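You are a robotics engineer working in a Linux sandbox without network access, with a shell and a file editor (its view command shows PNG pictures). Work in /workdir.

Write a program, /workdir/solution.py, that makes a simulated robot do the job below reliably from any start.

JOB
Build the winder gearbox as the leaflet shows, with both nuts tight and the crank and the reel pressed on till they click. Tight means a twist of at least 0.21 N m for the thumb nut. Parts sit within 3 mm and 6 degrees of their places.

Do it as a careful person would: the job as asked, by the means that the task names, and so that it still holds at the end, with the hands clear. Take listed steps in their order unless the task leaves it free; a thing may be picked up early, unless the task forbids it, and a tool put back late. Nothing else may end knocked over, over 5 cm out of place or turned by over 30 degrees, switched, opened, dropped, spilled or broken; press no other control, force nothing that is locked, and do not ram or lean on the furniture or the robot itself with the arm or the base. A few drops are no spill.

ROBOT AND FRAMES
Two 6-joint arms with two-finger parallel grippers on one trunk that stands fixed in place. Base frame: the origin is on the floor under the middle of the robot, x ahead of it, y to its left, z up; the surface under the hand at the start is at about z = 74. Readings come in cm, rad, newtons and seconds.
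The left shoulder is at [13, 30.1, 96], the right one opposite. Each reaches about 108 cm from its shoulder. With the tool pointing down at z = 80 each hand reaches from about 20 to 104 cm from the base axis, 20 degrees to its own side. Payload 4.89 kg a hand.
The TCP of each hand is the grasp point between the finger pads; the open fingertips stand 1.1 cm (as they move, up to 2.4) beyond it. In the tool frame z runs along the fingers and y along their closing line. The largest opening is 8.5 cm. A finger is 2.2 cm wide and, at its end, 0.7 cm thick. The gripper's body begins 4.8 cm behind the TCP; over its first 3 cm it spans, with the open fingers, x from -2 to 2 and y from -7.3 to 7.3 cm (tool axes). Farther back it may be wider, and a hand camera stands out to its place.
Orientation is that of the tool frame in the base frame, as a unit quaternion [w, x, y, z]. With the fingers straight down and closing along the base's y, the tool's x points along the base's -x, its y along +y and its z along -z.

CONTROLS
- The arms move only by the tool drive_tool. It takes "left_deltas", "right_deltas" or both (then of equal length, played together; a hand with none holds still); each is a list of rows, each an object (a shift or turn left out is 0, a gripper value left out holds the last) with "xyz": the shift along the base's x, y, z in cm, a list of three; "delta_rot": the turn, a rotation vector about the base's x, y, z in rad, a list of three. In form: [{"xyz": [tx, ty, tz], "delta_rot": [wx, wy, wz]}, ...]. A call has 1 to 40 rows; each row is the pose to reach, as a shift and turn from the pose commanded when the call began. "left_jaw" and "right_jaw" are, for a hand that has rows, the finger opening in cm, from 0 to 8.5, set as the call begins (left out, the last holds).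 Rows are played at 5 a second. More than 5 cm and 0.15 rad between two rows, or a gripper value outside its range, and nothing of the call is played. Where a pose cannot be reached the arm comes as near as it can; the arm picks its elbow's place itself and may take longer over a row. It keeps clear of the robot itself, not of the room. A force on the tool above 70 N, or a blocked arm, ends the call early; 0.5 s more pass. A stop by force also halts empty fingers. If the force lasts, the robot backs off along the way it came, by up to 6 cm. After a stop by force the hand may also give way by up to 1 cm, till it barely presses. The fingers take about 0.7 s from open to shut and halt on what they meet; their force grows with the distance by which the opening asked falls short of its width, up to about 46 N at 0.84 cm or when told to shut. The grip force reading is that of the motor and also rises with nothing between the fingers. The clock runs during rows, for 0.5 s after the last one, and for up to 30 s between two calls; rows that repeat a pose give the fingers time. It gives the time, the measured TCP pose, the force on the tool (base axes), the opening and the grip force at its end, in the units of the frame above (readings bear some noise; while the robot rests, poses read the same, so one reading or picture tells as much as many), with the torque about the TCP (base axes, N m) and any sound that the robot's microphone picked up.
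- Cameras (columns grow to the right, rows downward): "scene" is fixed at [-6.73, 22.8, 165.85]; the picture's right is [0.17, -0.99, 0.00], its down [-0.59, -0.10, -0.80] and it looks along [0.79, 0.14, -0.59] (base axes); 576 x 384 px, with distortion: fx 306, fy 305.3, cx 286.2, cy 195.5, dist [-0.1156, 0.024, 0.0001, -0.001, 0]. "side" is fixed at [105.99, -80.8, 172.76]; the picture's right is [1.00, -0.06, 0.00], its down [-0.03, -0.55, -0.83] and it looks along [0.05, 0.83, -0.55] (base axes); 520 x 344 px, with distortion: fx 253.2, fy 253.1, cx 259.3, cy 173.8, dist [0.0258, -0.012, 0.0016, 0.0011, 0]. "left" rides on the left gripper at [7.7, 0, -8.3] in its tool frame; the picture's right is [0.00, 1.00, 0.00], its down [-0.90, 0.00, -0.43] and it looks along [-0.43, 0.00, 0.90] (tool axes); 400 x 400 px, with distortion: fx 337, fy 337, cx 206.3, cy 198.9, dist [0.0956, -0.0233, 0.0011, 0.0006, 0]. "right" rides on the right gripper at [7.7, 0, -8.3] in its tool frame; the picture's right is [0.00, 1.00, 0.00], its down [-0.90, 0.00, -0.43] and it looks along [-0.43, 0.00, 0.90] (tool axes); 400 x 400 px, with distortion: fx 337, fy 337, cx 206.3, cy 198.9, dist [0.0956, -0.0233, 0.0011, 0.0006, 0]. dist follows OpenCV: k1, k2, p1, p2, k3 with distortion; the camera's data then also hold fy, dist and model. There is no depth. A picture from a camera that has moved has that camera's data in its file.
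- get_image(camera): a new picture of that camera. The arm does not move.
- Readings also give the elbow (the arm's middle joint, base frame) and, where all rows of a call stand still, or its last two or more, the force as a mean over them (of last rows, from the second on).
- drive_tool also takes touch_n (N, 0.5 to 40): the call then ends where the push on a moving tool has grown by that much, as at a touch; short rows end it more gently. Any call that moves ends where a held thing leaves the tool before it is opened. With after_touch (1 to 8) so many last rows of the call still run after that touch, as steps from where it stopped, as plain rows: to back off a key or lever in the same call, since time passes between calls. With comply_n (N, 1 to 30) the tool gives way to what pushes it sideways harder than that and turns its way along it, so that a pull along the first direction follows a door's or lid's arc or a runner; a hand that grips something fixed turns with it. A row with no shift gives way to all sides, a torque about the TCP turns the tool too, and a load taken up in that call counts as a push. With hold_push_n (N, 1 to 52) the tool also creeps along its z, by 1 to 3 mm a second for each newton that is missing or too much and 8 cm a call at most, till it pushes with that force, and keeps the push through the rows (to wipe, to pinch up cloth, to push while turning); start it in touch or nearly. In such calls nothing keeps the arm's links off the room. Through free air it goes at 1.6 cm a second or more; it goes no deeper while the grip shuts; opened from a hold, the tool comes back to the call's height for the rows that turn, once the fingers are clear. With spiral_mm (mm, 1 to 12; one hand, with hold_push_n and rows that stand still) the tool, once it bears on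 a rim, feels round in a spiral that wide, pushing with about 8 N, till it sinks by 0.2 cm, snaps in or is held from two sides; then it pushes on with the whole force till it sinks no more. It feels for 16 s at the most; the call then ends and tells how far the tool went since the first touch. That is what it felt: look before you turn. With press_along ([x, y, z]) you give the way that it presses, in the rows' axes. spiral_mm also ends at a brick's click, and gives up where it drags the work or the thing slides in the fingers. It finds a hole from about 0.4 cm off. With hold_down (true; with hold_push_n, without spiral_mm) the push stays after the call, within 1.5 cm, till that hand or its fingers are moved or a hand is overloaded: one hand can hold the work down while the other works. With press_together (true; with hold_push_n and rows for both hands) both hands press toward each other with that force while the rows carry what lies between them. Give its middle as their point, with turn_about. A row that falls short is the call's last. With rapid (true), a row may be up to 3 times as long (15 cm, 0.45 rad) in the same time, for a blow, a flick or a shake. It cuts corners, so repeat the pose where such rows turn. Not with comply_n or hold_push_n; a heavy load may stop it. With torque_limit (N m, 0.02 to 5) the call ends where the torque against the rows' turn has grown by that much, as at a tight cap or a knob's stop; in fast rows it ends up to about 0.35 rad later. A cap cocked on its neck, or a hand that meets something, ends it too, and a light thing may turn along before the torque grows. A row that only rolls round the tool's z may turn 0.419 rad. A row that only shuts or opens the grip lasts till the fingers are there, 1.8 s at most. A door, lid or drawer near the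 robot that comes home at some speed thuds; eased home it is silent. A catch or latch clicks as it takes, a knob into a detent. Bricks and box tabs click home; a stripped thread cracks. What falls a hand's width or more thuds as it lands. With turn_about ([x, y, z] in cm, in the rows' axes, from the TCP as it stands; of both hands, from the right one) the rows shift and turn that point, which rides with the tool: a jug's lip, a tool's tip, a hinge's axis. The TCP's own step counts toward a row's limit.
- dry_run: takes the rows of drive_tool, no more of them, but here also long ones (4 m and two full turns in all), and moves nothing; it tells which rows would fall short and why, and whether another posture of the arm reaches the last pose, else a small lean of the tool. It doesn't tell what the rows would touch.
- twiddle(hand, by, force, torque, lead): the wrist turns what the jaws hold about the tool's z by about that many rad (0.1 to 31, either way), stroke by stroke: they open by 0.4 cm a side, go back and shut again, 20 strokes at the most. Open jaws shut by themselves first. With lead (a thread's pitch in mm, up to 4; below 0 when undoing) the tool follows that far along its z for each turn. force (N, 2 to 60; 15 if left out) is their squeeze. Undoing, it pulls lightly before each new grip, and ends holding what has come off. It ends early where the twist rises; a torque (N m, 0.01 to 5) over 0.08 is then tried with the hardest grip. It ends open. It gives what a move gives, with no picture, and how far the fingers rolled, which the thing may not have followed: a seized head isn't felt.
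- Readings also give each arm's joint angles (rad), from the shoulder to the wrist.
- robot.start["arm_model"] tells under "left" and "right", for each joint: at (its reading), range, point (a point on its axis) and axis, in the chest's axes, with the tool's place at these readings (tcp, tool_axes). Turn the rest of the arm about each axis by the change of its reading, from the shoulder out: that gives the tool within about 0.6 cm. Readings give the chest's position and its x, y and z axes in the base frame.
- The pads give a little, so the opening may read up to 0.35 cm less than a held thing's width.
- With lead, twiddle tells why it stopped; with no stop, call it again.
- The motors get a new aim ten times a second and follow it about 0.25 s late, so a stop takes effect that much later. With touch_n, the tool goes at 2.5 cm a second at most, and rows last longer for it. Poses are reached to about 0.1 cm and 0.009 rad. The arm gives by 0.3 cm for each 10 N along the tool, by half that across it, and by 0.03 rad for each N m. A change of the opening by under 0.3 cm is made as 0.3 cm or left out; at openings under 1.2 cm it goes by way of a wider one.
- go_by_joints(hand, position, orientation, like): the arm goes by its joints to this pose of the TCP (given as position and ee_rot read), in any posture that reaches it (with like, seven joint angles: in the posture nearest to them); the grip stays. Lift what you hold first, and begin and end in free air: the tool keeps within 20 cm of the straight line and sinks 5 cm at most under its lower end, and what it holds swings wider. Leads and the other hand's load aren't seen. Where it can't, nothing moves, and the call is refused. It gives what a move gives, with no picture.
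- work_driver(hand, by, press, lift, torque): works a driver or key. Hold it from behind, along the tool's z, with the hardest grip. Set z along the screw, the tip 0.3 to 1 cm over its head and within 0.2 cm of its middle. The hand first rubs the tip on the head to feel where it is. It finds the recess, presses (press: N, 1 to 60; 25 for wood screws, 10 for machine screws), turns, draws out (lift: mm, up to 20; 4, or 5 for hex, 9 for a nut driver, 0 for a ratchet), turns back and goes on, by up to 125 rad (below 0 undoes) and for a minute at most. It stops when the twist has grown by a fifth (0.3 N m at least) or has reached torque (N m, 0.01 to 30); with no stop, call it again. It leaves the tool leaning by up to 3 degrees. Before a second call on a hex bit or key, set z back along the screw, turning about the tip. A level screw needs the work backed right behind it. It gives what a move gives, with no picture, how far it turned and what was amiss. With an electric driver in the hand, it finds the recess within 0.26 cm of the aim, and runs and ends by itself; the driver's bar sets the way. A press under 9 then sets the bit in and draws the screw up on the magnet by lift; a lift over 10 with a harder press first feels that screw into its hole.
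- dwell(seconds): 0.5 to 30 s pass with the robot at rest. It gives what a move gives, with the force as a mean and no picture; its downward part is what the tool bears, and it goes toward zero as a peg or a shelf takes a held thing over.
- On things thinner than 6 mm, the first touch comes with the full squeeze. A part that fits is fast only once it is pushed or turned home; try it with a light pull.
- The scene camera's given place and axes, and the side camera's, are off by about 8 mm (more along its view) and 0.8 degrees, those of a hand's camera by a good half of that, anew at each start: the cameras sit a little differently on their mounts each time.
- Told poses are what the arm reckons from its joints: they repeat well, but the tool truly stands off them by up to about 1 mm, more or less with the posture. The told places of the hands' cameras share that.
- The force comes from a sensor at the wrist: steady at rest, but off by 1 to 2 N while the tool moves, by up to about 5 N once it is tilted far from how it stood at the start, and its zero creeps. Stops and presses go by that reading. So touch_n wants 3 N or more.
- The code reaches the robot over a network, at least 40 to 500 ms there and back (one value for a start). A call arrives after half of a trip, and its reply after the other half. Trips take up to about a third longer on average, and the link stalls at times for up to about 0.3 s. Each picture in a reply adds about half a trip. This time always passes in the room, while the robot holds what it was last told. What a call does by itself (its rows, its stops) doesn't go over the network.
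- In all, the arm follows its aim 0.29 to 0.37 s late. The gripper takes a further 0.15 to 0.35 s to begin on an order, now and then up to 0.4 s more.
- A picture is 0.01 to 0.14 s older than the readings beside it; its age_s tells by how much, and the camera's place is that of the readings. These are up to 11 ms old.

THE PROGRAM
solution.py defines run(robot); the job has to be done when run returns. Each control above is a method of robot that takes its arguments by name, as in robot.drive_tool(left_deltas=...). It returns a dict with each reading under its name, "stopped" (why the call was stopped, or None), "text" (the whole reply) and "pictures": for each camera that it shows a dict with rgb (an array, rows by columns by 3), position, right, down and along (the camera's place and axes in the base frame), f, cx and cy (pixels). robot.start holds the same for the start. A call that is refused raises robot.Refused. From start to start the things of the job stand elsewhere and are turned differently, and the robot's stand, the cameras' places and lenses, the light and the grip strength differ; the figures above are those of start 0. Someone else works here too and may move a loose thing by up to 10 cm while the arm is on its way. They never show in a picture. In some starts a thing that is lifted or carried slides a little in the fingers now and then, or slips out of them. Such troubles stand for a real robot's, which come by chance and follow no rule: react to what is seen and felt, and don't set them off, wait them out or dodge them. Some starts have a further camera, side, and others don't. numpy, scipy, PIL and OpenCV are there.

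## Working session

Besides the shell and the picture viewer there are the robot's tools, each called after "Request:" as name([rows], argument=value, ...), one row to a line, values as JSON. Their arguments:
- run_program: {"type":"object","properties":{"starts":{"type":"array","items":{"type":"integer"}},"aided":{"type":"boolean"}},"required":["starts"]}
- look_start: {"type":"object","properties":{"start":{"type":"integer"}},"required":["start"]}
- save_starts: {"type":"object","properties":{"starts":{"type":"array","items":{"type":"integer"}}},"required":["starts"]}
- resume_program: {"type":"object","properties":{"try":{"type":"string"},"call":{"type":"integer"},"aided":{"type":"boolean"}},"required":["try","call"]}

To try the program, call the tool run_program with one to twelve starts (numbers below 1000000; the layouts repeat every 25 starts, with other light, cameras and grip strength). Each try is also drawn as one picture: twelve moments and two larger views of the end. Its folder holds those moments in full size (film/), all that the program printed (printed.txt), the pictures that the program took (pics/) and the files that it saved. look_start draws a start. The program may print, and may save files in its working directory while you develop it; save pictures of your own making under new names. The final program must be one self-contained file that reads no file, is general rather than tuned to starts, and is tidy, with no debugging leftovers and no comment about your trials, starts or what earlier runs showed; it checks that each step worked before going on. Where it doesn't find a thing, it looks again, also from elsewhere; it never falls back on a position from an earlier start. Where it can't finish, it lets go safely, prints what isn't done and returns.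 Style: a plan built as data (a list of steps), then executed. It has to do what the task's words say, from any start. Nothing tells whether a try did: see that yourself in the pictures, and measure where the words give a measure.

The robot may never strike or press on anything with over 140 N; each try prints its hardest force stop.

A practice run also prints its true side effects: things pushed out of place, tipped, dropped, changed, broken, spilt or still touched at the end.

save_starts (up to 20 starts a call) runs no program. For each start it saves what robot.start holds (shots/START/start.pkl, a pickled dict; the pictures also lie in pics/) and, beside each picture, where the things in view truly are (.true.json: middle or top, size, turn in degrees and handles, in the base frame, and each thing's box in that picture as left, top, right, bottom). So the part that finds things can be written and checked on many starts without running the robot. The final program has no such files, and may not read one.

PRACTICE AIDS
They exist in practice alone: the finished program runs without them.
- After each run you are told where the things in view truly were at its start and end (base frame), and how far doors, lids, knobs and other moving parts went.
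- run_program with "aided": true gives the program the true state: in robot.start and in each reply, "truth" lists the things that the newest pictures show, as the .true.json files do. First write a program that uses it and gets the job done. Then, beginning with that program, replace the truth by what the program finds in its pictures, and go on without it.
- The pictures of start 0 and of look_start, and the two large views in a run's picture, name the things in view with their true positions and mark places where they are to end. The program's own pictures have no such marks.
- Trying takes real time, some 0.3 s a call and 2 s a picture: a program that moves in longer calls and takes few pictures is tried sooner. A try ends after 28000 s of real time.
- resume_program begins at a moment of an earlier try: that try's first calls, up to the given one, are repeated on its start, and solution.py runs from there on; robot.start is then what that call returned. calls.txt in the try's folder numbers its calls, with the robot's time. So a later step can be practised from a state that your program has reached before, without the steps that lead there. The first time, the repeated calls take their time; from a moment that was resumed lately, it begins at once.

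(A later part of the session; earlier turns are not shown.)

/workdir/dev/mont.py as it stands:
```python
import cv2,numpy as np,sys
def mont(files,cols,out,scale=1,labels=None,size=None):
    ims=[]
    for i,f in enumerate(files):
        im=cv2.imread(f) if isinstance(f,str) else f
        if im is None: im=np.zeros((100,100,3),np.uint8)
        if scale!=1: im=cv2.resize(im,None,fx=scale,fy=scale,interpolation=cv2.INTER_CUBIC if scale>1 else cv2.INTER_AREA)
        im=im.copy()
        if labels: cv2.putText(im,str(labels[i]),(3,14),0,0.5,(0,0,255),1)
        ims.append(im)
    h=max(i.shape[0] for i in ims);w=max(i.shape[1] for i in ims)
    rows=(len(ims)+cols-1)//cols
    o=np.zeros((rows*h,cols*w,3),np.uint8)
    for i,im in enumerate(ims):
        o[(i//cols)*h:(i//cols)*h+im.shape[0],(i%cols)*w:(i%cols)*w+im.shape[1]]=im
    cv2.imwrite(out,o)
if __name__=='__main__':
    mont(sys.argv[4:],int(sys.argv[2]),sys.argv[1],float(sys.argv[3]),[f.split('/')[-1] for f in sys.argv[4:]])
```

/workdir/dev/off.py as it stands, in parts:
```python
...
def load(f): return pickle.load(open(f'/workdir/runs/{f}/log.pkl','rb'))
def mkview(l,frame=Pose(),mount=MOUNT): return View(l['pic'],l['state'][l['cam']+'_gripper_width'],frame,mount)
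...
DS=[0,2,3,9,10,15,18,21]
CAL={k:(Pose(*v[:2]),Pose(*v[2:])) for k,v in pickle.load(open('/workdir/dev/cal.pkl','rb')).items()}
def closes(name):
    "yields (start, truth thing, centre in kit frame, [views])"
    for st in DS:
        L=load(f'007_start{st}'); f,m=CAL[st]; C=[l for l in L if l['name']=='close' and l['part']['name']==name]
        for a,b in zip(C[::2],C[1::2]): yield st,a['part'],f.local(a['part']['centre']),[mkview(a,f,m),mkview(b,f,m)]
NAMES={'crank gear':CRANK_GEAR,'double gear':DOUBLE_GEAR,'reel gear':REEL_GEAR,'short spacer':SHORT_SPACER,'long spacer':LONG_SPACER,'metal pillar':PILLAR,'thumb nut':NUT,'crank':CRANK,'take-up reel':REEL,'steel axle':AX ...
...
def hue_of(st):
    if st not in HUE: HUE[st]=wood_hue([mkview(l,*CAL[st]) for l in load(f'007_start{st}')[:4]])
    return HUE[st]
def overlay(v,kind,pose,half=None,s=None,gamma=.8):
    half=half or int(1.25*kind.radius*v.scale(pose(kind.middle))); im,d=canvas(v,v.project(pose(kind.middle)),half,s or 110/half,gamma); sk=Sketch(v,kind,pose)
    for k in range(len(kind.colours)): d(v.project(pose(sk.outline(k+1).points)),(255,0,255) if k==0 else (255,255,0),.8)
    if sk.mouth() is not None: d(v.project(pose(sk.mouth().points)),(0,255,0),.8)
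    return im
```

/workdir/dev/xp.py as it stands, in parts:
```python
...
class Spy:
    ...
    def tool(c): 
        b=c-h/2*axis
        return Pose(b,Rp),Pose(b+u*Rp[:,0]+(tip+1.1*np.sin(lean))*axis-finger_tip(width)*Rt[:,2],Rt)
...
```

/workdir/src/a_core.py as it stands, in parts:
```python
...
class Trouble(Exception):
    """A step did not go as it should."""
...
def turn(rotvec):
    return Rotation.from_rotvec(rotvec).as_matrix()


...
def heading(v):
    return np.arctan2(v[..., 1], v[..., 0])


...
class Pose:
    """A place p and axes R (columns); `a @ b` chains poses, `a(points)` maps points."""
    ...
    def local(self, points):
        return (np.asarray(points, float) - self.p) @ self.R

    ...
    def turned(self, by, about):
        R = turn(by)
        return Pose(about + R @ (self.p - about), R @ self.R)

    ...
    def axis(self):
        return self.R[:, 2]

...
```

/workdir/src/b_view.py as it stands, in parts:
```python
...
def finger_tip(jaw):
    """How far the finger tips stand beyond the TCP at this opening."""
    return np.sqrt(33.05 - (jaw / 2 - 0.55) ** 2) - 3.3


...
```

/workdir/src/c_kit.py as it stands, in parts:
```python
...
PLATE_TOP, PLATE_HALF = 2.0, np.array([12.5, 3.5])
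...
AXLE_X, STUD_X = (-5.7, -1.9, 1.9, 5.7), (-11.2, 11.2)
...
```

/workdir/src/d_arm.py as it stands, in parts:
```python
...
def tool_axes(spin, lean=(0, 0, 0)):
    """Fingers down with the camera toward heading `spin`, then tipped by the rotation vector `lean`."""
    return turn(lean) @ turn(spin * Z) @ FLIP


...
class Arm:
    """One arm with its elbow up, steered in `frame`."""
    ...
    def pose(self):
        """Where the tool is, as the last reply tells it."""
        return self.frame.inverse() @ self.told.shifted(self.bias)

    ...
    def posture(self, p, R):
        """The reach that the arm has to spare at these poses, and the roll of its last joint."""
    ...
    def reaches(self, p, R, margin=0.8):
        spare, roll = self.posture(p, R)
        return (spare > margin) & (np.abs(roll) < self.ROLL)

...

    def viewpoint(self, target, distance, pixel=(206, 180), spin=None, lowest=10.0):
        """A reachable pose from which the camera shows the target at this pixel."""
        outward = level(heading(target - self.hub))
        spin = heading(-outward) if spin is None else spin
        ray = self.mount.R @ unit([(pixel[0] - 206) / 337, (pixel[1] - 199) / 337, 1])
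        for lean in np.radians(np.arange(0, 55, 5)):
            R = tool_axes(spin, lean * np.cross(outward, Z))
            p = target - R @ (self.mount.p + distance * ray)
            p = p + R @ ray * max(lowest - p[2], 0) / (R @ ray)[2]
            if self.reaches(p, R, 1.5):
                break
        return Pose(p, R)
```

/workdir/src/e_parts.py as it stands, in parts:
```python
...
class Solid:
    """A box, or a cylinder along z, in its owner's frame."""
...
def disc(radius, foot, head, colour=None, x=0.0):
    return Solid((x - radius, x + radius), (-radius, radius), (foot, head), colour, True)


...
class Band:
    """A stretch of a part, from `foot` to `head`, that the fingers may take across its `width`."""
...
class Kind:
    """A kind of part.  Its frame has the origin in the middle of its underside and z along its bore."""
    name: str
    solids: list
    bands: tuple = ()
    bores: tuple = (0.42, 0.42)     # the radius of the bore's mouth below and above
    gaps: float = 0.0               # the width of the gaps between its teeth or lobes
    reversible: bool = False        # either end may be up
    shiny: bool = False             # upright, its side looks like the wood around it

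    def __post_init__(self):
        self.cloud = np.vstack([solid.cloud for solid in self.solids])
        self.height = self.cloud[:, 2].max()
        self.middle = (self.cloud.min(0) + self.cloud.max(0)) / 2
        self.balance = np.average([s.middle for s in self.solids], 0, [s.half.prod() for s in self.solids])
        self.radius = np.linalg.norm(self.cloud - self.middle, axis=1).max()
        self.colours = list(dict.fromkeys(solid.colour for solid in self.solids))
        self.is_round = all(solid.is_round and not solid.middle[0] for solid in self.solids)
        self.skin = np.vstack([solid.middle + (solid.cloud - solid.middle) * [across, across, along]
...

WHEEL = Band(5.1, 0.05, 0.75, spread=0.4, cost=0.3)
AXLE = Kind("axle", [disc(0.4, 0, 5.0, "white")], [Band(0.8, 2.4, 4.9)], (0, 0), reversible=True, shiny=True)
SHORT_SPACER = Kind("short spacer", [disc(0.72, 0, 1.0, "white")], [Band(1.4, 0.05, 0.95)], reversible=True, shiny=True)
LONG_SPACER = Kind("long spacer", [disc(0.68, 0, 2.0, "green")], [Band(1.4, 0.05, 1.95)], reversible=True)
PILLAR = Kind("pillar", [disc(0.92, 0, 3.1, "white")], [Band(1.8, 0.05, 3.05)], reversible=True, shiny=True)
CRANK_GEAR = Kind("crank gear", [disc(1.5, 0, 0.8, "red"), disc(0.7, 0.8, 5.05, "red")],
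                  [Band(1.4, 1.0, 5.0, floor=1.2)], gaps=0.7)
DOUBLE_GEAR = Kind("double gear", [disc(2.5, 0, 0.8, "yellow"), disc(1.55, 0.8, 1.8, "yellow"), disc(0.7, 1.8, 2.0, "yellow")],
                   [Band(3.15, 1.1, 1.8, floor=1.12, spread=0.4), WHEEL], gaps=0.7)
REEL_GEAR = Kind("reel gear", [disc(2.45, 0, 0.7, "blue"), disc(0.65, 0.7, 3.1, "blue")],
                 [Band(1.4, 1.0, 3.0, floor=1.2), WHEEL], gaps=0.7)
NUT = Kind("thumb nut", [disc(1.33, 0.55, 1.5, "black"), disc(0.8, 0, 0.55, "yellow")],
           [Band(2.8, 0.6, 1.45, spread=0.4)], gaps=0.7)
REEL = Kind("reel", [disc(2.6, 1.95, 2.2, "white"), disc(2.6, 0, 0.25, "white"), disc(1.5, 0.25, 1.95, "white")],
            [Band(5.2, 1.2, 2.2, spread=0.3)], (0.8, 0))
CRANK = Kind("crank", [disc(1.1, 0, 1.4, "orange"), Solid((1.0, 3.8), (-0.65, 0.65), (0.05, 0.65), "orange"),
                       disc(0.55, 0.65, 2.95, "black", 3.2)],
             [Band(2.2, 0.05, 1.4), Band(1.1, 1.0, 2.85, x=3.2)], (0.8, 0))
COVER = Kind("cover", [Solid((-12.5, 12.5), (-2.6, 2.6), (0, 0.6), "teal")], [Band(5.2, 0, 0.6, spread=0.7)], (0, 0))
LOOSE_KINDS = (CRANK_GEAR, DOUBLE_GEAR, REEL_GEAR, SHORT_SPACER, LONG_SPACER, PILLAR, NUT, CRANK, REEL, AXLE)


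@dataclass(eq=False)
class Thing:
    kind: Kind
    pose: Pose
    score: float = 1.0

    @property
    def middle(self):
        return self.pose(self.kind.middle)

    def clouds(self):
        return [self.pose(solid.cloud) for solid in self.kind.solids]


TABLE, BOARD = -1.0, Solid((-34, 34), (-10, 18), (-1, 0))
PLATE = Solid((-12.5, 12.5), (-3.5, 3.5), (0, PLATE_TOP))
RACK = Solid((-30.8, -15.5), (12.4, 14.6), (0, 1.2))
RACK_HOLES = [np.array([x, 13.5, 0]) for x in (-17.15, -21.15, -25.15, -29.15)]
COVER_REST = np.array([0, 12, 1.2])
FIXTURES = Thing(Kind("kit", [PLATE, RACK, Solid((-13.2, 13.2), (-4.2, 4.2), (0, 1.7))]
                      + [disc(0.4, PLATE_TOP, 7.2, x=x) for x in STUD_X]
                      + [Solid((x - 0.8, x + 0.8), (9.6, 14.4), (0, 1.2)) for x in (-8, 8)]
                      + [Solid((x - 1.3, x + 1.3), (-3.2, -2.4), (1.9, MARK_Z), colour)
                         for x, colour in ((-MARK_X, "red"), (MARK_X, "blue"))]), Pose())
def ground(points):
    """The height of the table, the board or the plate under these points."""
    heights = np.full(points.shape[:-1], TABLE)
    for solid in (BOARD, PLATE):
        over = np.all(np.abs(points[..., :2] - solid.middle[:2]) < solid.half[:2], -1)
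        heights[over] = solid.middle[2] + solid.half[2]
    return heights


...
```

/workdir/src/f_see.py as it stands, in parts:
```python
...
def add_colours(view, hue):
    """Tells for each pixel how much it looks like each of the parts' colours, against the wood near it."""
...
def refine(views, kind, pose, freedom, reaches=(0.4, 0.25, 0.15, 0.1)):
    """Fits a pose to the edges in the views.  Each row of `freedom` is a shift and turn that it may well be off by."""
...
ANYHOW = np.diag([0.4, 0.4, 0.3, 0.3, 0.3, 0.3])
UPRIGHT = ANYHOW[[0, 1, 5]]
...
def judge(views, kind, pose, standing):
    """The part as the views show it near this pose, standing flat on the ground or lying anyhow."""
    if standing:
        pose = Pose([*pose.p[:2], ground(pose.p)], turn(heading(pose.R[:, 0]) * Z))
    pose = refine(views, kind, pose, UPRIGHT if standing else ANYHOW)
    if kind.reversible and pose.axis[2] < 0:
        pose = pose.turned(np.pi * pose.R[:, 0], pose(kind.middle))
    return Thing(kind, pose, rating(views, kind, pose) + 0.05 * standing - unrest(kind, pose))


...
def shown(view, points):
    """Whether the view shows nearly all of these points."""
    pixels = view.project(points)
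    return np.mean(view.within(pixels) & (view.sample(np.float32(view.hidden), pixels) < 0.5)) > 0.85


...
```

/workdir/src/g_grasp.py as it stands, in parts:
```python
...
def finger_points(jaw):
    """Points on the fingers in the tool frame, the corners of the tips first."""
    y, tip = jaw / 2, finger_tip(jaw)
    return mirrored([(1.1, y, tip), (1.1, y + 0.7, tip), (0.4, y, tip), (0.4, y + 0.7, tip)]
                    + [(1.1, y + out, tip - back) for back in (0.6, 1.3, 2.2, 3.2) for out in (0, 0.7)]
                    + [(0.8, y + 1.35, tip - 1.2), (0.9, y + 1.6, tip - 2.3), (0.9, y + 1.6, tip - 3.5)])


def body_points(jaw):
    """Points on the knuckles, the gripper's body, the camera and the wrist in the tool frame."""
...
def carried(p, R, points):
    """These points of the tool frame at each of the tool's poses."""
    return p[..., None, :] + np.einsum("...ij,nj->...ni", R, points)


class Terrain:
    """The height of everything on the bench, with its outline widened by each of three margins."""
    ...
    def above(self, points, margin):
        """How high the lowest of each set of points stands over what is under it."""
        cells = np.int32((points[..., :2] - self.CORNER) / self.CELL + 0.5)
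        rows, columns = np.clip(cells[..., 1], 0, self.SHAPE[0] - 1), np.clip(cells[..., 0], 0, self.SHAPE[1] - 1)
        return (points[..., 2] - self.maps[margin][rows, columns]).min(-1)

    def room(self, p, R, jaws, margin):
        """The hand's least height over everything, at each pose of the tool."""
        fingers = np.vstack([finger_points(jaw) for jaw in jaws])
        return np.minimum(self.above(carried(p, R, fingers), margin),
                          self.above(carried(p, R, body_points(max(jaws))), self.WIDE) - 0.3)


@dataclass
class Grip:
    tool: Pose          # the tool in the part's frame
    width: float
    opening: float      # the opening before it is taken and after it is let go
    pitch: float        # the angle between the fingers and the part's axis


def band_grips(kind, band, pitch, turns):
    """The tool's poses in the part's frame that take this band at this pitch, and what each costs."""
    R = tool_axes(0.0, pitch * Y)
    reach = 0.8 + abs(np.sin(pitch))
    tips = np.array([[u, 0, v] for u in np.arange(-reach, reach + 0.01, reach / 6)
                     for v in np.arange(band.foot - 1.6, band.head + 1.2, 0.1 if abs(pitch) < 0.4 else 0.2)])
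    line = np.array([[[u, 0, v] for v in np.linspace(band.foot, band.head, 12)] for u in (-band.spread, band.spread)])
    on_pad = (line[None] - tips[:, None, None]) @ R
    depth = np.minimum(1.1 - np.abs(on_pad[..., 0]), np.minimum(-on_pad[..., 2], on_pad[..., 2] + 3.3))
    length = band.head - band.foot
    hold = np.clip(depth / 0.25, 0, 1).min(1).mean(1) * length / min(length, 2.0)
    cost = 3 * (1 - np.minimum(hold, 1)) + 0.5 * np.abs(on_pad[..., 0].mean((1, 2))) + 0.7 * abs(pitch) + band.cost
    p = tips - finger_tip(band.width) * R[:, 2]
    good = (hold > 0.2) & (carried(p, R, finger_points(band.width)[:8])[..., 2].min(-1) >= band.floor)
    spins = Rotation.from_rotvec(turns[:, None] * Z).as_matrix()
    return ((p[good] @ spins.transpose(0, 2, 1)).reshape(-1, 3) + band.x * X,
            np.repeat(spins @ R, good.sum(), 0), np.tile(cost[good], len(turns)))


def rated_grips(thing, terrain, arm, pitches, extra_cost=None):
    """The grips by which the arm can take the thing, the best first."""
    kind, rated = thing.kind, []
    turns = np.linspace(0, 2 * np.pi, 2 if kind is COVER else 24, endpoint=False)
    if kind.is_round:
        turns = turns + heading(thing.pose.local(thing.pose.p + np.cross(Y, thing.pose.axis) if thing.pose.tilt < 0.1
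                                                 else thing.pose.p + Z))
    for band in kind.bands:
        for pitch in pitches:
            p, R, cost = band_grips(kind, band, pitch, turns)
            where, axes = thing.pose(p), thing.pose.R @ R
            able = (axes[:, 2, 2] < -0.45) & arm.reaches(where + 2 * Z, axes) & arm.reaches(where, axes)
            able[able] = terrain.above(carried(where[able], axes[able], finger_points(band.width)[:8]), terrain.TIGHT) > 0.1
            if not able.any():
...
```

```bash
cd /workdir; python3 - <<'E'
import re
def sub(path,old,new):
    s=open(path).read(); assert s.count(old)==1,(path,old,s.count(old)); open(path,'w').write(s.replace(old,new))
# --- parts
sub('src/e_parts.py','''    shiny: bool = False             # upright, its side looks like the wood around it
''','''    shiny: bool = False             # upright, its side looks like the wood around it
    slant: float = 0.0              # how far the fingers may lean while they put it in
''')
s=open('src/e_parts.py').read()
a=s.index('WHEEL = Band'); b=s.index('LOOSE_KINDS =')
s=s[:a]+'''WHEEL = Band(5.1, 0.05, 0.75, spread=0.4, cost=0.3)
AXLE = Kind("axle", [disc(0.4, 0, 5.0, "white")], [Band(0.8, 2.4, 4.9)],
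            bores=(0, 0), reversible=True, shiny=True, slant=0.6)
SHORT_SPACER = Kind("short spacer", [disc(0.72, 0, 1.0, "white")], [Band(1.4, 0.05, 0.95)],
                    reversible=True, shiny=True, slant=0.2)
LONG_SPACER = Kind("long spacer", [disc(0.68, 0, 2.0, "green")], [Band(1.4, 0.05, 1.95)], reversible=True, slant=0.35)
PILLAR = Kind("pillar", [disc(0.92, 0, 3.1, "white")], [Band(1.8, 0.05, 3.05)], reversible=True, shiny=True, slant=0.35)
CRANK_GEAR = Kind("crank gear", [disc(1.5, 0, 0.8, "red"), disc(0.7, 0.8, 5.05, "red")],
                  [Band(1.4, 1.0, 5.0, floor=1.2)], gaps=0.7, slant=0.35)
DOUBLE_GEAR = Kind("double gear",
                   [disc(2.5, 0, 0.8, "yellow"), disc(1.55, 0.8, 1.8, "yellow"), disc(0.7, 1.8, 2.0, "yellow")],
                   [Band(3.15, 1.1, 1.8, floor=1.12, spread=0.4), WHEEL], gaps=0.7)
REEL_GEAR = Kind("reel gear", [disc(2.45, 0, 0.7, "blue"), disc(0.65, 0.7, 3.1, "blue")],
                 [Band(1.4, 1.0, 3.0, floor=1.2), WHEEL], gaps=0.7, slant=0.2)
NUT = Kind("thumb nut", [disc(1.33, 0.55, 1.5, "black"), disc(0.8, 0, 0.55, "yellow")],
           [Band(2.8, 0.6, 1.45, floor=0.45, spread=0.4)], gaps=0.7)
REEL = Kind("reel", [disc(2.6, 1.95, 2.2, "white"), disc(2.6, 0, 0.25, "white"), disc(1.5, 0.25, 1.95, "white")],
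            [Band(5.2, 0.1, 2.2, spread=0.3)], bores=(0.8, 0))
CRANK = Kind("crank", [disc(1.1, 0, 1.4, "orange"), Solid((1.0, 3.8), (-0.65, 0.65), (0.05, 0.65), "orange"),
                       disc(0.55, 0.65, 2.95, "black", 3.2)],
             [Band(2.2, 0.05, 1.4), Band(1.1, 1.0, 2.85, x=3.2)], bores=(0.8, 0))
COVER = Kind("cover", [Solid((-12.5, 12.5), (-2.6, 2.6), (0, 0.6), "teal")], [Band(5.2, 0, 0.6, spread=0.7)], bores=(0, 0))
'''+s[b:]
open('src/e_parts.py','w').write(s)
sub('src/e_parts.py','''    def clouds(self):''','''    @property
    def is_flat(self):
        return self.pose.tilt < 0.01

    def clouds(self):''')
E
cat > dev/t_ax.py <<'E'
exec(open('/workdir/dev/off.py').read())
ims=[];lab=[]
for st,t,c,V in closes('steel axle'):
    for v in V: add_colours(v,hue_of(st))
    for h in RACK_HOLES:
        if not all(shown(v,AXLE.cloud+h) for v in V): continue
        th=judge(V,AXLE,Pose(h),True); print(st,h[0],th.pose.p-h,round(th.score,2), (c-h)[:2] if np.linalg.norm((c-h)[:2])<1 else '')
        if np.linalg.norm((c-h)[:2])<1: ims+=[overlay(v,AXLE,th.pose) for v in V];lab+=[f'{st} {th.score:.2f}']*2
for st in DS:
    L=load(f'007_start{st}');f,m=CAL[st]
    for l in L[:12]:
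        v=mkview(l,f,m)
        if shown(v,COVER.skin+COVER_REST):
            add_colours if 0 else None
E
sed -i '/^for st in DS:/,$d' dev/t_ax.py; echo "mont(ims,6,'dev/a.png',1,lab)" >> dev/t_ax.py; python3 dev/t_ax.py
```

```text
0 -17.15 [-0.07  -0.063  0.   ] 0.3 [-0.033  0.087]
0 -21.15 [-0.019 -0.077  0.   ] 0.32 
2 -17.15 [ 0.002 -0.054  0.   ] 0.3 
2 -21.15 [ 0.032 -0.036  0.   ] 0.27 [-0.106  0.082]
2 -25.15 [ 0.036 -0.007  0.   ] 0.23 
2 -29.15 [ 0.045  0.034 -0.   ] 0.32 
3 -21.15 [-0.044 -0.102  0.   ] 0.4 
3 -25.15 [-0.037 -0.089  0.   ] 0.39 [-0.098 -0.075]
3 -29.15 [-0.003 -0.033  0.   ] 0.41 
9 -25.15 [-0.06  -0.068  0.   ] 0.31 
9 -29.15 [-0.011 -0.058  0.   ] 0.33 [-0.082 -0.086]
10 -21.15 [-0.068 -0.044  0.   ] 0.33 [-0.065 -0.074]
10 -25.15 [-0.036 -0.059  0.   ] 0.34 
15 -17.15 [-0.073 -0.076  0.   ] 0.35 [-0.092 -0.084]
15 -21.15 [-0.032 -0.083  0.   ] 0.33 
18 -17.15 [ 0.024 -0.008  0.   ] 0.28 
18 -21.15 [-0.017 -0.029  0.   ] 0.38 [0.06  0.055]
18 -25.15 [ 0.026 -0.026  0.   ] 0.38 
21 -17.15 [-0.101 -0.123  0.   ] 0.31 [-0.09   0.043]
21 -21.15 [-0.053 -0.127  0.   ] 0.28 
```

View /workdir/dev/a.png

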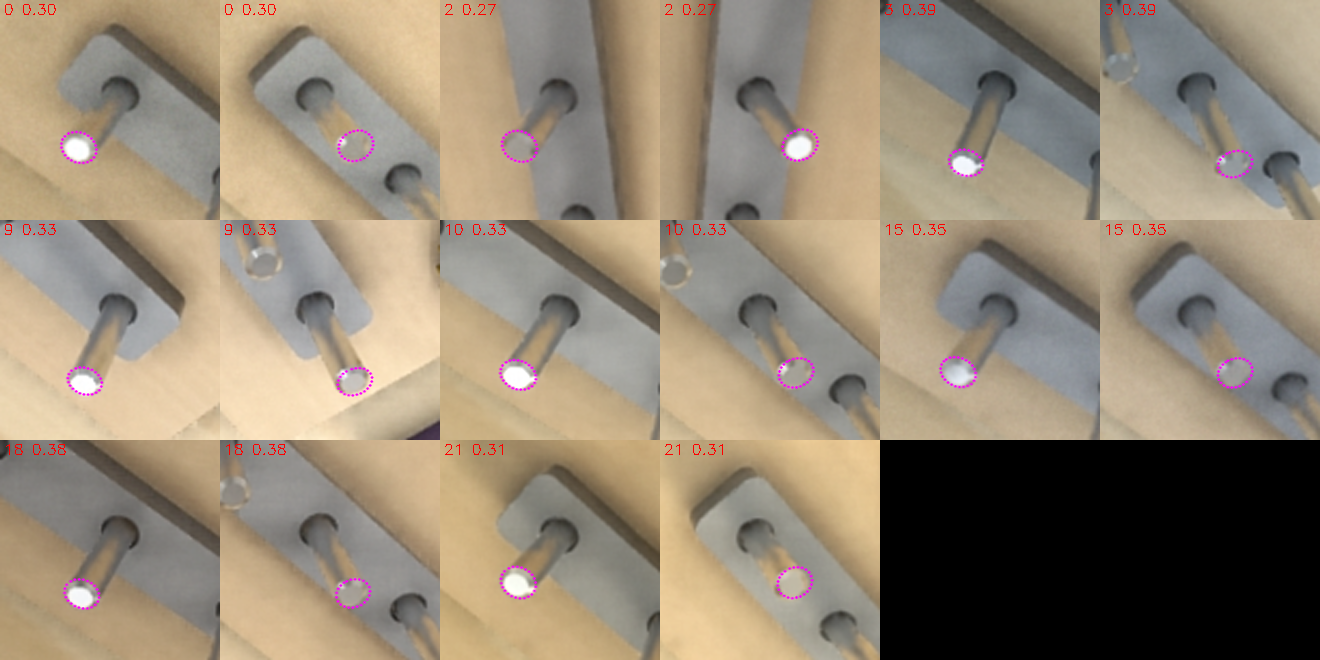

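```bash
cd /workdir; python3 - <<'E'
def sub(path,old,new):
    s=open(path).read(); assert s.count(old)==1,(path,old,s.count(old)); open(path,'w').write(s.replace(old,new))
sub('src/e_parts.py','bores=(0, 0), reversible=True, shiny=True, slant=0.6)','bores=(0, 0), reversible=True, shiny=True, slant=0.75)')
sub('src/e_parts.py','''FIXTURES = Thing(Kind("kit", [PLATE, RACK, Solid((-13.2, 13.2), (-4.2, 4.2), (0, 1.7))]
                      + [disc(0.4, PLATE_TOP, 7.2, x=x) for x in STUD_X]
                      + [Solid((x - 0.8, x + 0.8), (9.6, 14.4), (0, 1.2)) for x in (-8, 8)]
''','''COVER_PROPS = [Solid((x - 0.8, x + 0.8), (9.6, 14.4), (0, 1.2)) for x in (-8, 8)]
FIXTURES = Thing(Kind("kit", [PLATE, RACK, *COVER_PROPS, Solid((-13.2, 13.2), (-4.2, 4.2), (0, 1.7))]
                      + [disc(0.4, PLATE_TOP, 7.2, x=x) for x in STUD_X]
''')
sub('src/e_parts.py','''    """The height of the table, the board or the plate under these points."""''','''    """The height of the table, the board or what is fixed to it under these points."""''')
sub('src/e_parts.py','for solid in (BOARD, PLATE):','for solid in (BOARD, PLATE, RACK, *COVER_PROPS):')
sub('src/e_parts.py','''    def clouds(self):
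        return [self.pose(solid.cloud) for solid in self.kind.solids]
''','''    def clouds(self):
        return [self.pose(solid.cloud) for solid in self.kind.solids]

    def distance(self, points):
        return self.kind.distance(self.pose.local(points))

    def flipped(self):
        return Thing(self.kind, self.pose.turned(np.pi * self.pose.R[:, 0], self.middle), self.score)
''')
sub('src/f_see.py','''    pose = refine(views, kind, pose, UPRIGHT if standing else ANYHOW)
    if kind.reversible and pose.axis[2] < 0:
        pose = pose.turned(np.pi * pose.R[:, 0], pose(kind.middle))
    return''','''    pose = refine(views, kind, pose, UPRIGHT if standing else ANYHOW)
    if kind.reversible and pose.axis[2] < 0:
        pose = Thing(kind, pose).flipped().pose
    return''')
sub('src/f_see.py','''        pose = Pose([*pose.p[:2], ground(pose.p)], turn(heading(pose.R[:, 0]) * Z))''',
'''        under = ground(pose(kind.skin)).max() if kind is COVER else ground(pose.p)
        pose = Pose([*pose.p[:2], under], turn(heading(pose.R[:, 0]) * Z))''')
s=open('src/d_arm.py').read(); a=s.index('\n    def viewpoint'); open('src/d_arm.py','w').write(s[:a]+'\n\n')
s=open('src/e_parts.py').read(); open('src/e_parts.py','w').write(s.rstrip()+'\n\n\n')
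s=open('src/f_see.py').read(); open('src/f_see.py','w').write(s.rstrip()+'\n\n\n')
s=open('src/g_grasp.py').read(); a=s.index('@dataclass\nclass Grip')
s=s[:a]+'''@dataclass
class Grip:
    kind: Kind
    tool: Pose          # the tool in the part's frame
    width: float
    opening: float      # the opening before the part is taken and after it is let go
    pitch: float        # the angle between the fingers and the part's axis; above 0 with the camera low
    is_true: bool       # the part sits truly enough in the fingers to be put in

    @property
    def load(self):
        """Points on the part in the tool frame."""
        if self.kind is COVER:
            return self.tool.local([[x, y, 0] for x in np.linspace(-12.5, 12.5, 26) for y in (-2.6, -1.3, 0, 1.3, 2.6)])
        return self.tool.local(self.kind.skin[::2])

    @property
    def upright(self):
        """The part's axes over the plate: the fingers close along y, with the camera toward +x."""
        spin = heading(np.cross(Z, self.tool.R[:, 1]))
        return np.eye(3) if self.kind is CRANK else turn(-spin * Z)

    @property
    def resting(self):
        """The part's axes when it is put down as nearly upright as the hand's pitch allows."""
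        return turn(-shortfall(self.pitch) * self.tool.R[:, 1])


STEEPEST = np.radians([-60, 48])        # the tool's pitch over a flat top, camera high and camera low


def shortfall(pitch):
    return np.clip(pitch, *STEEPEST) - pitch


def drop_height(kind, p, R, width, pitch):
    """How far above a flat top a part must be let go, so that the hand in these grips stays clear of the top."""
    up = Rotation.from_rotvec(-shortfall(pitch) * R[..., 1]).as_matrix()[..., 2, :]
    tips = np.einsum("...ni,...i->...n", carried(p, R, finger_points(width)[:8]), up)
    return np.maximum(0.08 + (up @ kind.cloud.T).min(-1) - tips.min(-1), 0)


def band_grips(band, pitch, turns):
    """The tool's poses in the part's frame that take this band at this pitch, and what each costs."""
    R = tool_axes(0.0, pitch * Y)
    reach = 0.8 + abs(np.sin(pitch))
    tips = np.array([[u, 0, v] for u in np.linspace(-reach, reach, 13)
                     for v in np.arange(band.foot - 1.6, band.head + 1.2, 0.1 if abs(pitch) < 0.4 else 0.2)])
    line = np.array([[[u, 0, v] for v in np.linspace(band.foot, band.head, 12)] for u in (-band.spread, band.spread)])
    on_pad = (line[None] - tips[:, None, None]) @ R
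    depth = np.minimum(1.1 - np.abs(on_pad[..., 0]), np.minimum(-on_pad[..., 2], on_pad[..., 2] + 3.3))
    length = band.head - band.foot
    hold = np.clip(depth / 0.25, 0, 1).min(1).mean(1) * length / min(length, 2.0)
    cost = 3 * (1 - np.minimum(hold, 1)) + 0.5 * np.abs(on_pad[..., 0].mean((1, 2))) + 0.7 * abs(pitch) + band.cost
    p = tips - finger_tip(band.width) * R[:, 2]
    good = (hold > 0.2) & (carried(p, R, finger_points(band.width)[:8])[..., 2].min(-1) >= band.floor)
    spins = Rotation.from_rotvec(turns[:, None] * Z).as_matrix()
    return ((p[good] @ spins.transpose(0, 2, 1)).reshape(-1, 3) + band.x * X,
            np.repeat(spins @ R, good.sum(), 0), np.tile(cost[good], len(turns)))


def likely_grips(thing, band, pitch, terrain, arm):
    """Rows of cost, place, axes and trueness for the best grips of this band and pitch within the arm's reach."""
    kind, pose = thing.kind, thing.pose
    turns = np.linspace(0, 2 * np.pi, 2 if kind is COVER else 24, endpoint=False)
    if kind.is_round:
        turns = turns + heading((X if thing.is_flat else Z) @ pose.R)
    p, R, cost = band_grips(band, pitch, turns)
    where, axes = pose(p), pose.R @ R
    able = (axes[:, 2, 2] < -0.45) & arm.reaches(where + 2 * Z, axes) & arm.reaches(where, axes)
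    able[able] = terrain.above(carried(where[able], axes[able], finger_points(band.width)[:8]), terrain.TIGHT) > 0.1
    if not able.any():
        return []
    p, R, cost, where, axes = (column[able] for column in (p, R, cost, where, axes))
    cost += 0.6 * (1 + axes[:, 2, 2]) + np.abs(axes[:, 2, 1]) + 0.06 * np.abs(arm.posture(where, axes)[1])
    true = np.full(len(p), (thing.is_flat or kind is AXLE or kind is COVER) and abs(pitch) <= kind.slant + 0.01 and not band.x)
    if kind is CRANK:
        true &= np.abs(R[:, 1, 1]) > 0.99
    cost += ~true * (2.5 + 10 * (kind is AXLE) + 3 * drop_height(kind, p, R, band.width, pitch) + 2 * abs(shortfall(pitch)))
    return [(cost[i], p[i], R[i], true[i], pitch) for i in np.argsort(cost)[:500]]


def free_grips(thing, band, rows, terrain):
    """Those of the grips whose way in is free of the part itself and of its neighbours, each with its cost."""
    cost, p, R, true, pitch = map(np.array, zip(*rows))
    way = np.stack([p - back * R[:, :, 2] for back in (0, 1.2, 2.4, 3.6)])
    where, axes = thing.pose(way), thing.pose.R @ R
    found = []
    for spare, penalty in ((1.8, 0.0), (0.9, 0.4)):
        opening = min(band.width + spare, 8.5)
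        hand = np.vstack([finger_points(opening), body_points(opening)[:24]])
        own = np.minimum(thing.kind.distance(carried(way, R, hand)).min((0, 2)),
                         thing.kind.distance(carried(p, R, finger_points(band.width + 0.6))).min(1))
        tight, loose = (terrain.room(where, axes, (band.width, opening), margin).min(0)
                        for margin in (terrain.TIGHT, terrain.LOOSE))
        total = cost + penalty + 5 * np.maximum(0.2 - tight, 0) + 0.5 * (loose < 0.1)
        found += [(total[i], Grip(thing.kind, Pose(p[i], R[i]), band.width, opening, pitch[i], true[i]))
                  for i in np.nonzero((own > 0.2) & (tight > 0.1))[0]]
    return found


def choose_grip(thing, terrain, arm, suits):
    """The best grip for this part that `suits` accepts, with the part named from the end that this grip has on top."""
    pitches = [pitch for pitch in np.radians(np.arange(-180, 180, 10))]
    best = (np.inf, None, None)
    for way_up in [thing, thing.flipped()] if thing.kind.reversible and thing.pose.tilt > 0.5 else [thing]:
        for band in thing.kind.bands:
            rows = sorted((row for pitch in pitches if abs(abs(pitch) - way_up.pose.tilt) < 1.1
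                           for row in likely_grips(way_up, band, pitch, terrain, arm)), key=lambda row: row[0])
            while rows and rows[0][0] < best[0]:
                for cost, grip in sorted(free_grips(way_up, band, rows[:300], terrain), key=lambda row: row[0]):
                    if cost < best[0] and suits(grip):
                        best = cost, way_up, grip
                rows = rows[300:]
    if best[2] is None:
        raise Trouble(f"the fingers cannot get at the {thing.kind.name}")
    return best[1:]


'''
open('src/g_grasp.py','w').write(s)
E
cat > dev/t_grasp.py <<'E'
exec(open('/workdir/dev/off.py').read())
FIT=pickle.load(open('/workdir/dev/fit.pkl','rb'))
class R0:
    def __init__(s,st): s.start=pickle.load(open(f'/workdir/shots/{st}/start.pkl','rb'))
for st in map(int,sys.argv[1:]):
    arm=Arm(R0(st),'right' if st in(2,12,24) else 'left'); arm.frame=CAL[st][0]
    things=[Thing(NAMES[n],Pose(p,R)) for n,L in FIT.items() for s,p,R in L if s==st]+[Thing(AXLE,Pose(p)) for p in RACK_HOLES]+[Thing(COVER,Pose(COVER_REST))]
    for t in things:
        t0=time.time(); ter=Terrain([FIXTURES]+[o for o in things if o is not t]); t1=time.time()
        try:
            w,g=choose_grip(t,ter,arm,lambda g:True); T=w.pose@g.tool; tip=g.tool.p+finger_tip(g.width)*g.tool.R[:,2]
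            print(f"{st} {t.kind.name:12s} {t.middle.round(1)} T{np.degrees(t.pose.tilt):.0f} w{g.width} o{g.opening-g.width:.1f} pitch{np.degrees(g.pitch):.0f} true{int(g.is_true)} lean{np.degrees(np.arccos(-T.R[2,2])):.0f} side{np.degrees(np.arcsin(T.R[2,1])):.0f} tip{tip.round(2)} drop{drop_height(g.kind,g.tool.p,g.tool.R,g.width,g.pitch):.2f} t{time.time()-t1:.1f}")
        except Trouble as e: print(st,t.kind.name,t.middle.round(1),np.degrees(t.pose.tilt),'FAIL')
E
python3 dev/t_grasp.py 0 3
```

```text
0 crank gear   [-20.5  -8.1   2.5] T0 w1.4 o1.8 pitch0 true1 lean0 side0 tip[0.  0.  1.6] drop0.00 t0.3
0 double gear  [-18.8   3.    1. ] T0 w3.15 o1.8 pitch0 true1 lean0 side0 tip[0.  0.  1.2] drop0.00 t0.2
0 double gear  [-35.4   3.8   0.7] T17 w5.1 o1.8 pitch60 true0 lean43 side0 tip[0.68 0.48 0.65] drop0.00 t0.1
0 reel gear    [-10.9  -9.8   1.6] T0 w1.4 o1.8 pitch0 true1 lean0 side0 tip[0.  0.  1.3] drop0.00 t0.2
0 short spacer [31.9  7.4  0.5] T0 w1.4 o1.8 pitch0 true1 lean0 side0 tip[0.   0.   0.15] drop0.00 t0.1
0 short spacer [28.9  7.7  0.5] T0 w1.4 o1.8 pitch0 true1 lean0 side0 tip[0.   0.   0.15] drop0.00 t0.1
0 long spacer  [19.2  8.4  1.1] T5 w1.4 o1.8 pitch0 true0 lean5 side0 tip[0.   0.   0.25] drop0.00 t0.2
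0 pillar       [35.1  9.3  0.6] T0 w1.8 o1.8 pitch0 true1 lean0 side0 tip[0.53 0.01 0.25] drop0.00 t0.2
0 pillar       [23.   6.3  1.6] T0 w1.8 o1.8 pitch0 true1 lean0 side0 tip[0.   0.   0.25] drop0.00 t0.3
0 thumb nut    [23.9 -1.5  0.8] T0 w2.8 o1.8 pitch0 true1 lean0 side0 tip[0.  0.  0.5] drop0.00 t0.1
0 thumb nut    [ 16.9 -10.8   0.3] T49 w2.8 o1.8 pitch0 true0 lean49 side0 tip[0.  0.  0.5] drop0.00 t0.1
0 crank        [29.5 -9.   1. ] T86 w2.2 o0.9 pitch30 true0 lean56 side3 tip[-0.06  0.21  0.65] drop0.00 t0.3
0 reel         [-4.3 19.3  0.8] T17 w5.2 o1.8 pitch0 true0 lean17 side-0 tip[ 0.08 -0.11  0.2 ] drop0.00 t0.2
0 axle         [-17.2  13.5   2.5] T0 w0.8 o1.8 pitch0 true1 lean0 side0 tip[0.  0.  2.5] drop0.00 t0.2
0 axle         [-21.2  13.5   2.5] T0 w0.8 o1.8 pitch0 true1 lean0 side0 tip[0.  0.  2.2] drop0.00 t0.2
0 axle         [-25.2  13.5   2.5] T0 w0.8 o1.8 pitch10 true1 lean10 side0 tip[-0.14  0.08  2.7 ] drop0.00 t0.2
0 axle         [-29.2  13.5   2.5] T0 w0.8 o1.8 pitch20 true1 lean20 side0 tip[-0.33  0.19  2.6 ] drop0.00 t0.1
0 cover        [ 0.  12.   1.5] T0 w5.2 o1.8 pitch0 true1 lean0 side0 tip[ 0.  0. -1.] drop1.08 t0.1
3 crank gear   [-16.   -0.1   2.5] T0 w1.4 o1.8 pitch0 true1 lean0 side0 tip[0.  0.  2.4] drop0.00 t0.2
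3 double gear  [-19.2   6.3   1. ] T0 w3.15 o1.8 pitch0 true1 lean0 side0 tip[0.  0.  1.2] drop0.00 t0.2
3 double gear  [-35.2   0.9   0.7] T18 w3.15 o1.8 pitch20 true0 lean10 side-9 tip[0.57 0.08 1.5 ] drop0.00 t0.2
3 reel gear    [-29.8 -11.7   1.1] T15 w1.4 o1.8 pitch0 true0 lean15 side0 tip[0.  0.  1.3] drop0.00 t0.2
3 short spacer [ 20.6 -11.   -0.5] T0 w1.4 o1.8 pitch0 true1 lean0 side0 tip[ 0.02 -0.4   0.15] drop0.00 t0.1
3 short spacer [ 0.1 -7.2  0.5] T0 w1.4 o1.8 pitch0 true1 lean0 side0 tip[0.   0.   0.15] drop0.00 t0.1
3 long spacer  [ 12.4 -11.7  -0.3] T90 w1.4 o1.8 pitch30 true0 lean60 side-0 tip[-0.43 -0.    0.85] drop0.00 t0.2
3 pillar       [36.4 -3.6 -0. ] T88 w1.8 o1.8 pitch-80 true0 lean8 side0 tip[0.59 0.01 1.45] drop0.00 t0.3
3 pillar       [29.6  2.4  1.6] T0 w1.8 o1.8 pitch0 true1 lean0 side0 tip[0.   0.   0.85] drop0.00 t0.2
3 thumb nut    [  7.8 -10.7   0.2] T51 w2.8 o1.8 pitch0 true0 lean51 side0 tip[-0.26  0.06  0.5 ] drop0.00 t0.1
3 thumb nut    [-6.2 -6.8  0.8] T0 w2.8 o1.8 pitch0 true1 lean0 side0 tip[0.  0.  0.5] drop0.00 t0.1
3 crank [36.1  8.6 -0. ] 120.73972827140848 FAIL
3 reel         [19.5 17.3  1.1] T0 w5.2 o1.8 pitch0 true1 lean0 side0 tip[0.  0.  0.2] drop0.00 t0.2
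3 axle         [-17.2  13.5   2.5] T0 w0.8 o1.8 pitch0 true1 lean0 side0 tip[0.  0.  1.9] drop0.00 t0.2
3 axle         [-21.2  13.5   2.5] T0 w0.8 o1.8 pitch0 true1 lean0 side0 tip[0.  0.  1.6] drop0.00 t0.2
3 axle         [-25.2  13.5   2.5] T0 w0.8 o1.8 pitch10 true1 lean10 side0 tip[-0.11  0.11  2.7 ] drop0.00 t0.2
3 axle         [-29.2  13.5   2.5] T0 w0.8 o1.8 pitch20 true1 lean20 side0 tip[-0.27  0.27  2.6 ] drop0.00 t0.1
3 cover        [ 0.  12.   1.5] T0 w5.2 o1.8 pitch0 true1 lean0 side0 tip[ 0.  0. -1.] drop1.08 t0.1
```

```bash
cd /workdir; python3 - <<'E'
def sub(path,old,new):
    s=open(path).read(); assert s.count(old)==1,(path,old,s.count(old)); open(path,'w').write(s.replace(old,new))
sub('src/e_parts.py','Band(5.1, 0.05, 0.75, spread=0.4, cost=0.3)','Band(5.1, 0.05, 0.65, spread=0.4, cost=0.4)')
sub('src/e_parts.py','[Band(0.8, 2.4, 4.9)]','[Band(0.8, 2.4, 4.9, floor=2.4)]')
sub('src/e_parts.py','Band(3.15, 1.1, 1.8, floor=1.12, spread=0.4)','Band(3.15, 1.1, 1.7, floor=1.12, spread=0.4)')
sub('src/e_parts.py','[Band(5.2, 0, 0.6, spread=0.7)]','[Band(5.2, -0.25, 0.6, spread=0.7)]')
sub('src/g_grasp.py','''    hold = np.clip(depth / 0.25, 0, 1).min(1).mean(1) * length / min(length, 2.0)
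    cost = 3 * (1 - np.minimum(hold, 1)) + 0.5 * np.abs(on_pad[..., 0].mean((1, 2))) + 0.7 * abs(pitch) + band.cost
''','''    contact = np.clip(depth / 0.25, 0, 1).min(1).mean(1) * length
    hold = np.minimum(contact / min(length, 1.0), 1)
    cost = (3 * (1 - hold) - 0.3 * np.minimum(contact, 2) + 0.5 * np.abs(on_pad[..., 0].mean((1, 2)))
            - 0.03 * tips[:, 2] + 0.7 * abs(pitch) + band.cost)
''')
sub('src/g_grasp.py','''    cost += 0.6 * (1 + axes[:, 2, 2]) + np.abs(axes[:, 2, 1]) + 0.06 * np.abs(arm.posture(where, axes)[1])
''','''    lean = 1 + axes[:, 2, 2]
    cost += 0.3 * lean + 2.4 * lean ** 2 + np.abs(axes[:, 2, 1]) + 0.06 * np.abs(arm.posture(where, axes)[1])
''')
sub('src/g_grasp.py','+ 2 * abs(shortfall(pitch)))','+ 4 * abs(shortfall(pitch)))')
sub('src/g_grasp.py','''        own = np.minimum(thing.kind.distance(carried(way, R, hand)).min((0, 2)),
                         thing.kind.distance(carried(p, R, finger_points(band.width + 0.6))).min(1))
''','''        own = thing.kind.distance(carried(way, R, hand)).min((0, 2))
        closing = thing.kind.distance(carried(p, R, finger_points(band.width + 0.6))).min(1)
''')
sub('src/g_grasp.py','+ 0.5 * (loose < 0.1)','+ 0.5 * (loose < 0.1) + 2 * np.maximum(0.45 - own, 0)')
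sub('src/g_grasp.py','np.nonzero((own > 0.2) & (tight > 0.1))[0]]','np.nonzero((own > 0.2) & (closing > 0.2) & (tight > 0.1))[0]]')
sub('src/g_grasp.py',"pitches = [pitch for pitch in np.radians(np.arange(-180, 180, 10))]","pitches = np.radians(np.arange(-180, 180, 10))")
E
python3 dev/t_grasp.py 0 2 3 9 10 15 18 21 | grep -v "pitch0 true1 lean0" | grep -v " axle .*true1"
cat > dev/t_cr.py <<'E'
exec(open('/workdir/dev/off.py').read())
FIT=pickle.load(open('/workdir/dev/fit.pkl','rb'));ims=[];lab=[]
for (st,t,c,V),(s,p,R) in zip(closes('crank'),FIT['crank']):
    for v in V: ims.append(overlay(v,CRANK,Pose(p,R),half=80,s=1.4));lab.append(f"{st} T{t['tilt']}")
mont(ims,6,'dev/a.png',1,lab)
E
python3 dev/t_cr.py
```

```text
0 double gear  [-35.4   3.8   0.7] T17 w5.1 o1.8 pitch30 true0 lean13 side0 tip[0.53 0.37 0.05] drop0.58 t0.1
0 long spacer  [19.2  8.4  1.1] T5 w1.4 o1.8 pitch0 true0 lean5 side0 tip[0.   0.   0.25] drop0.00 t0.2
0 thumb nut    [ 16.9 -10.8   0.3] T49 w2.8 o1.8 pitch0 true0 lean49 side0 tip[0.  0.  0.5] drop0.00 t0.1
0 crank        [29.5 -9.   1. ] T86 w1.1 o0.9 pitch40 true0 lean51 side-26 tip[3.2 0.  1.6] drop0.00 t0.3
0 reel         [-4.3 19.3  0.8] T17 w5.2 o1.8 pitch0 true0 lean17 side-0 tip[0.  0.  0.3] drop0.00 t0.2
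2 crank gear   [-21.4 -12.2   2. ] T20 w1.4 o1.8 pitch10 true0 lean11 side-5 tip[-0.  -0.   2.9] drop0.00 t0.2
2 double gear  [-30.6  -9.7   1. ] T0 w3.15 o1.8 pitch20 true0 lean20 side0 tip[-0.57 -0.03  1.5 ] drop0.00 t0.0
2 reel gear    [-32.9  -2.7   1.6] T0 w1.4 o1.8 pitch20 true0 lean20 side0 tip[-0.19 -0.    1.6 ] drop0.00 t0.1
2 thumb nut    [34.7 -0.6  0.3] T58 w2.8 o1.8 pitch-10 true0 lean48 side-0 tip[ 0.16 -0.    0.7 ] drop0.00 t0.1
2 crank        [24.  -3.6  0.9] T95 w2.2 o1.8 pitch-90 true0 lean9 side-7 tip[ 0.08 -0.29  2.05] drop0.00 t0.4
3 double gear  [-35.2   0.9   0.7] T18 w3.15 o1.8 pitch20 true0 lean10 side-9 tip[0.57 0.08 1.5 ] drop0.00 t0.1
3 reel gear    [-29.8 -11.7   1.1] T15 w1.4 o1.8 pitch0 true0 lean15 side0 tip[0.  0.  1.3] drop0.00 t0.2
3 long spacer  [ 12.4 -11.7  -0.3] T90 w1.4 o0.9 pitch-80 true0 lean10 side0 tip[0.3  0.   1.05] drop0.00 t0.3
3 pillar       [36.4 -3.6 -0. ] T88 w1.8 o1.8 pitch-60 true0 lean28 side0 tip[0.28 0.   1.45] drop0.00 t0.3
3 thumb nut    [  7.8 -10.7   0.2] T51 w2.8 o1.8 pitch0 true0 lean51 side0 tip[-0.26  0.06  0.5 ] drop0.00 t0.1
3 crank [36.1  8.6 -0. ] 120.73972827140848 FAIL
9 double gear  [-31.9   7.9   1. ] T0 w3.15 o1.8 pitch10 true0 lean10 side0 tip[-0.42  0.25  1.4 ] drop0.00 t0.1
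9 reel gear    [-17.4   8.6   1.6] T0 w1.4 o1.8 pitch0 true1 leannan side0 tip[0.  0.  1.3] drop0.00 t0.2
9 pillar       [ 17.5 -11.9  -0.1] T85 w1.8 o1.8 pitch-60 true0 lean25 side0 tip[ 0.28 -0.03  1.45] drop0.00 t0.2
9 thumb nut    [34.7 -8.2  0.3] T53 w2.8 o1.8 pitch0 true0 lean53 side-0 tip[0.  0.  0.5] drop0.00 t0.1
9 crank        [24.7  1.   0.9] T93 w2.2 o0.9 pitch40 true0 lean54 side8 tip[-0.06  0.23  0.65] drop0.14 t0.2
10 double gear  [-35.5   3.7   0.7] T17 w5.1 o1.8 pitch30 true0 lean13 side0 tip[ 0.49 -0.43  0.05] drop0.58 t0.1
10 double gear  [-35.7  -4.9   0.7] T15 w5.1 o1.8 pitch10 true0 lean5 side-0 tip[-0.16  0.01 -0.15] drop0.42 t0.1
10 reel gear    [ -8.7 -11.6   1.1] T15 w1.4 o1.8 pitch0 true0 lean15 side-0 tip[0.  0.  1.3] drop0.00 t0.2
10 long spacer  [35.7 -1.4 -0.2] T88 w1.4 o1.8 pitch-70 true0 lean18 side0 tip[ 0.29 -0.    1.05] drop0.00 t0.2
10 thumb nut    [34.6  4.7  0.3] T60 w2.8 o1.8 pitch0 true0 lean60 side-0 tip[-0.38 -0.13  0.5 ] drop0.00 t0.1
10 crank        [32.2 -7.   0.9] T95 w2.2 o0.9 pitch-40 true0 lean56 side-7 tip[-0.06  0.23  0.65] drop0.14 t0.3
10 reel         [28.5 19.   0.9] T19 w5.2 o1.8 pitch0 true0 lean19 side-0 tip[0.  0.  0.2] drop0.00 t0.2
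15 crank gear   [-39.8  -2.4   0.1] T102 w1.4 o1.8 pitch-100 true0 lean15 side15 tip[ 0.29 -0.08  3.  ] drop0.00 t0.2
15 reel gear    [  3.9 -11.4   1.2] T16 w1.4 o1.8 pitch0 true0 lean16 side-0 tip[0.  0.  1.3] drop0.00 t0.2
15 thumb nut    [34.7 -6.9  0.3] T56 w2.8 o1.8 pitch0 true0 lean56 side0 tip[0.  0.  0.5] drop0.00 t0.1
15 crank        [29.5 -6.3  0.9] T94 w2.2 o0.9 pitch-90 true0 lean8 side-7 tip[ 0.16 -0.58  2.05] drop0.00 t0.3
18 short spacer [22.  -0.1  0.5] T0 w1.4 o1.8 pitch0 true1 leannan side0 tip[0.   0.   0.15] drop0.00 t0.1
18 thumb nut    [35.3 -7.2  0.5] T87 w2.8 o1.8 pitch-60 true0 lean27 side0 tip[ 0.83 -0.03  1.6 ] drop0.00 t0.1
18 crank        [26.  -9.6  0.8] T89 w2.2 o0.9 pitch30 true0 lean60 side12 tip[-0.06  0.21  0.65] drop0.00 t0.2
21 crank gear   [-39.4   0.9   0.1] T101 w1.4 o1.8 pitch-110 true0 lean17 side15 tip[ 0.29 -0.05  2.8 ] drop0.00 t0.1
21 short spacer [34.9 -7.8 -0.1] T87 w1.4 o1.8 pitch-80 true0 lean7 side0 tip[ 0.59 -0.04  1.05] drop0.00 t0.2
21 pillar       [36.7  8.4  0.1] T87 w1.8 o1.8 pitch-60 true0 lean27 side0 tip[ 0.28 -0.02  1.45] drop0.00 t0.3
21 pillar       [35.9 -2.3  0. ] T89 w1.8 o1.8 pitch-60 true0 lean29 side-0 tip[0.28 0.01 1.45] drop0.00 t0.3
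21 thumb nut    [ 25.7 -11.   -0. ] T14 w2.8 o1.8 pitch0 true0 lean14 side-12 tip[0.  0.  0.6] drop0.00 t0.1
21 crank        [24.3 -2.6  0.9] T94 w2.2 o0.9 pitch40 true0 lean54 side7 tip[-0.06  0.23  0.65] drop0.14 t0.2/workdir/dev/t_grasp.py:12: RuntimeWarning: invalid value encountered in arccos
  print(f"{st} {t.kind.name:12s} {t.middle.round(1)} T{np.degrees(t.pose.tilt):.0f} w{g.width} o{g.opening-g.width:.1f} pitch{np.degrees(g.pitch):.0f} true{int(g.is_true)} lean{np.degrees(np.arccos(-T.R[2,2])):.0f} side{np.degrees(np.arcsin(T.R[2,1])):.0f} tip{tip.round(2)} drop{drop_height(g.kind,g.tool.p,g.tool.R,g.width,g.pitch):.2f} t{time.time()-t1:.1f}")
```

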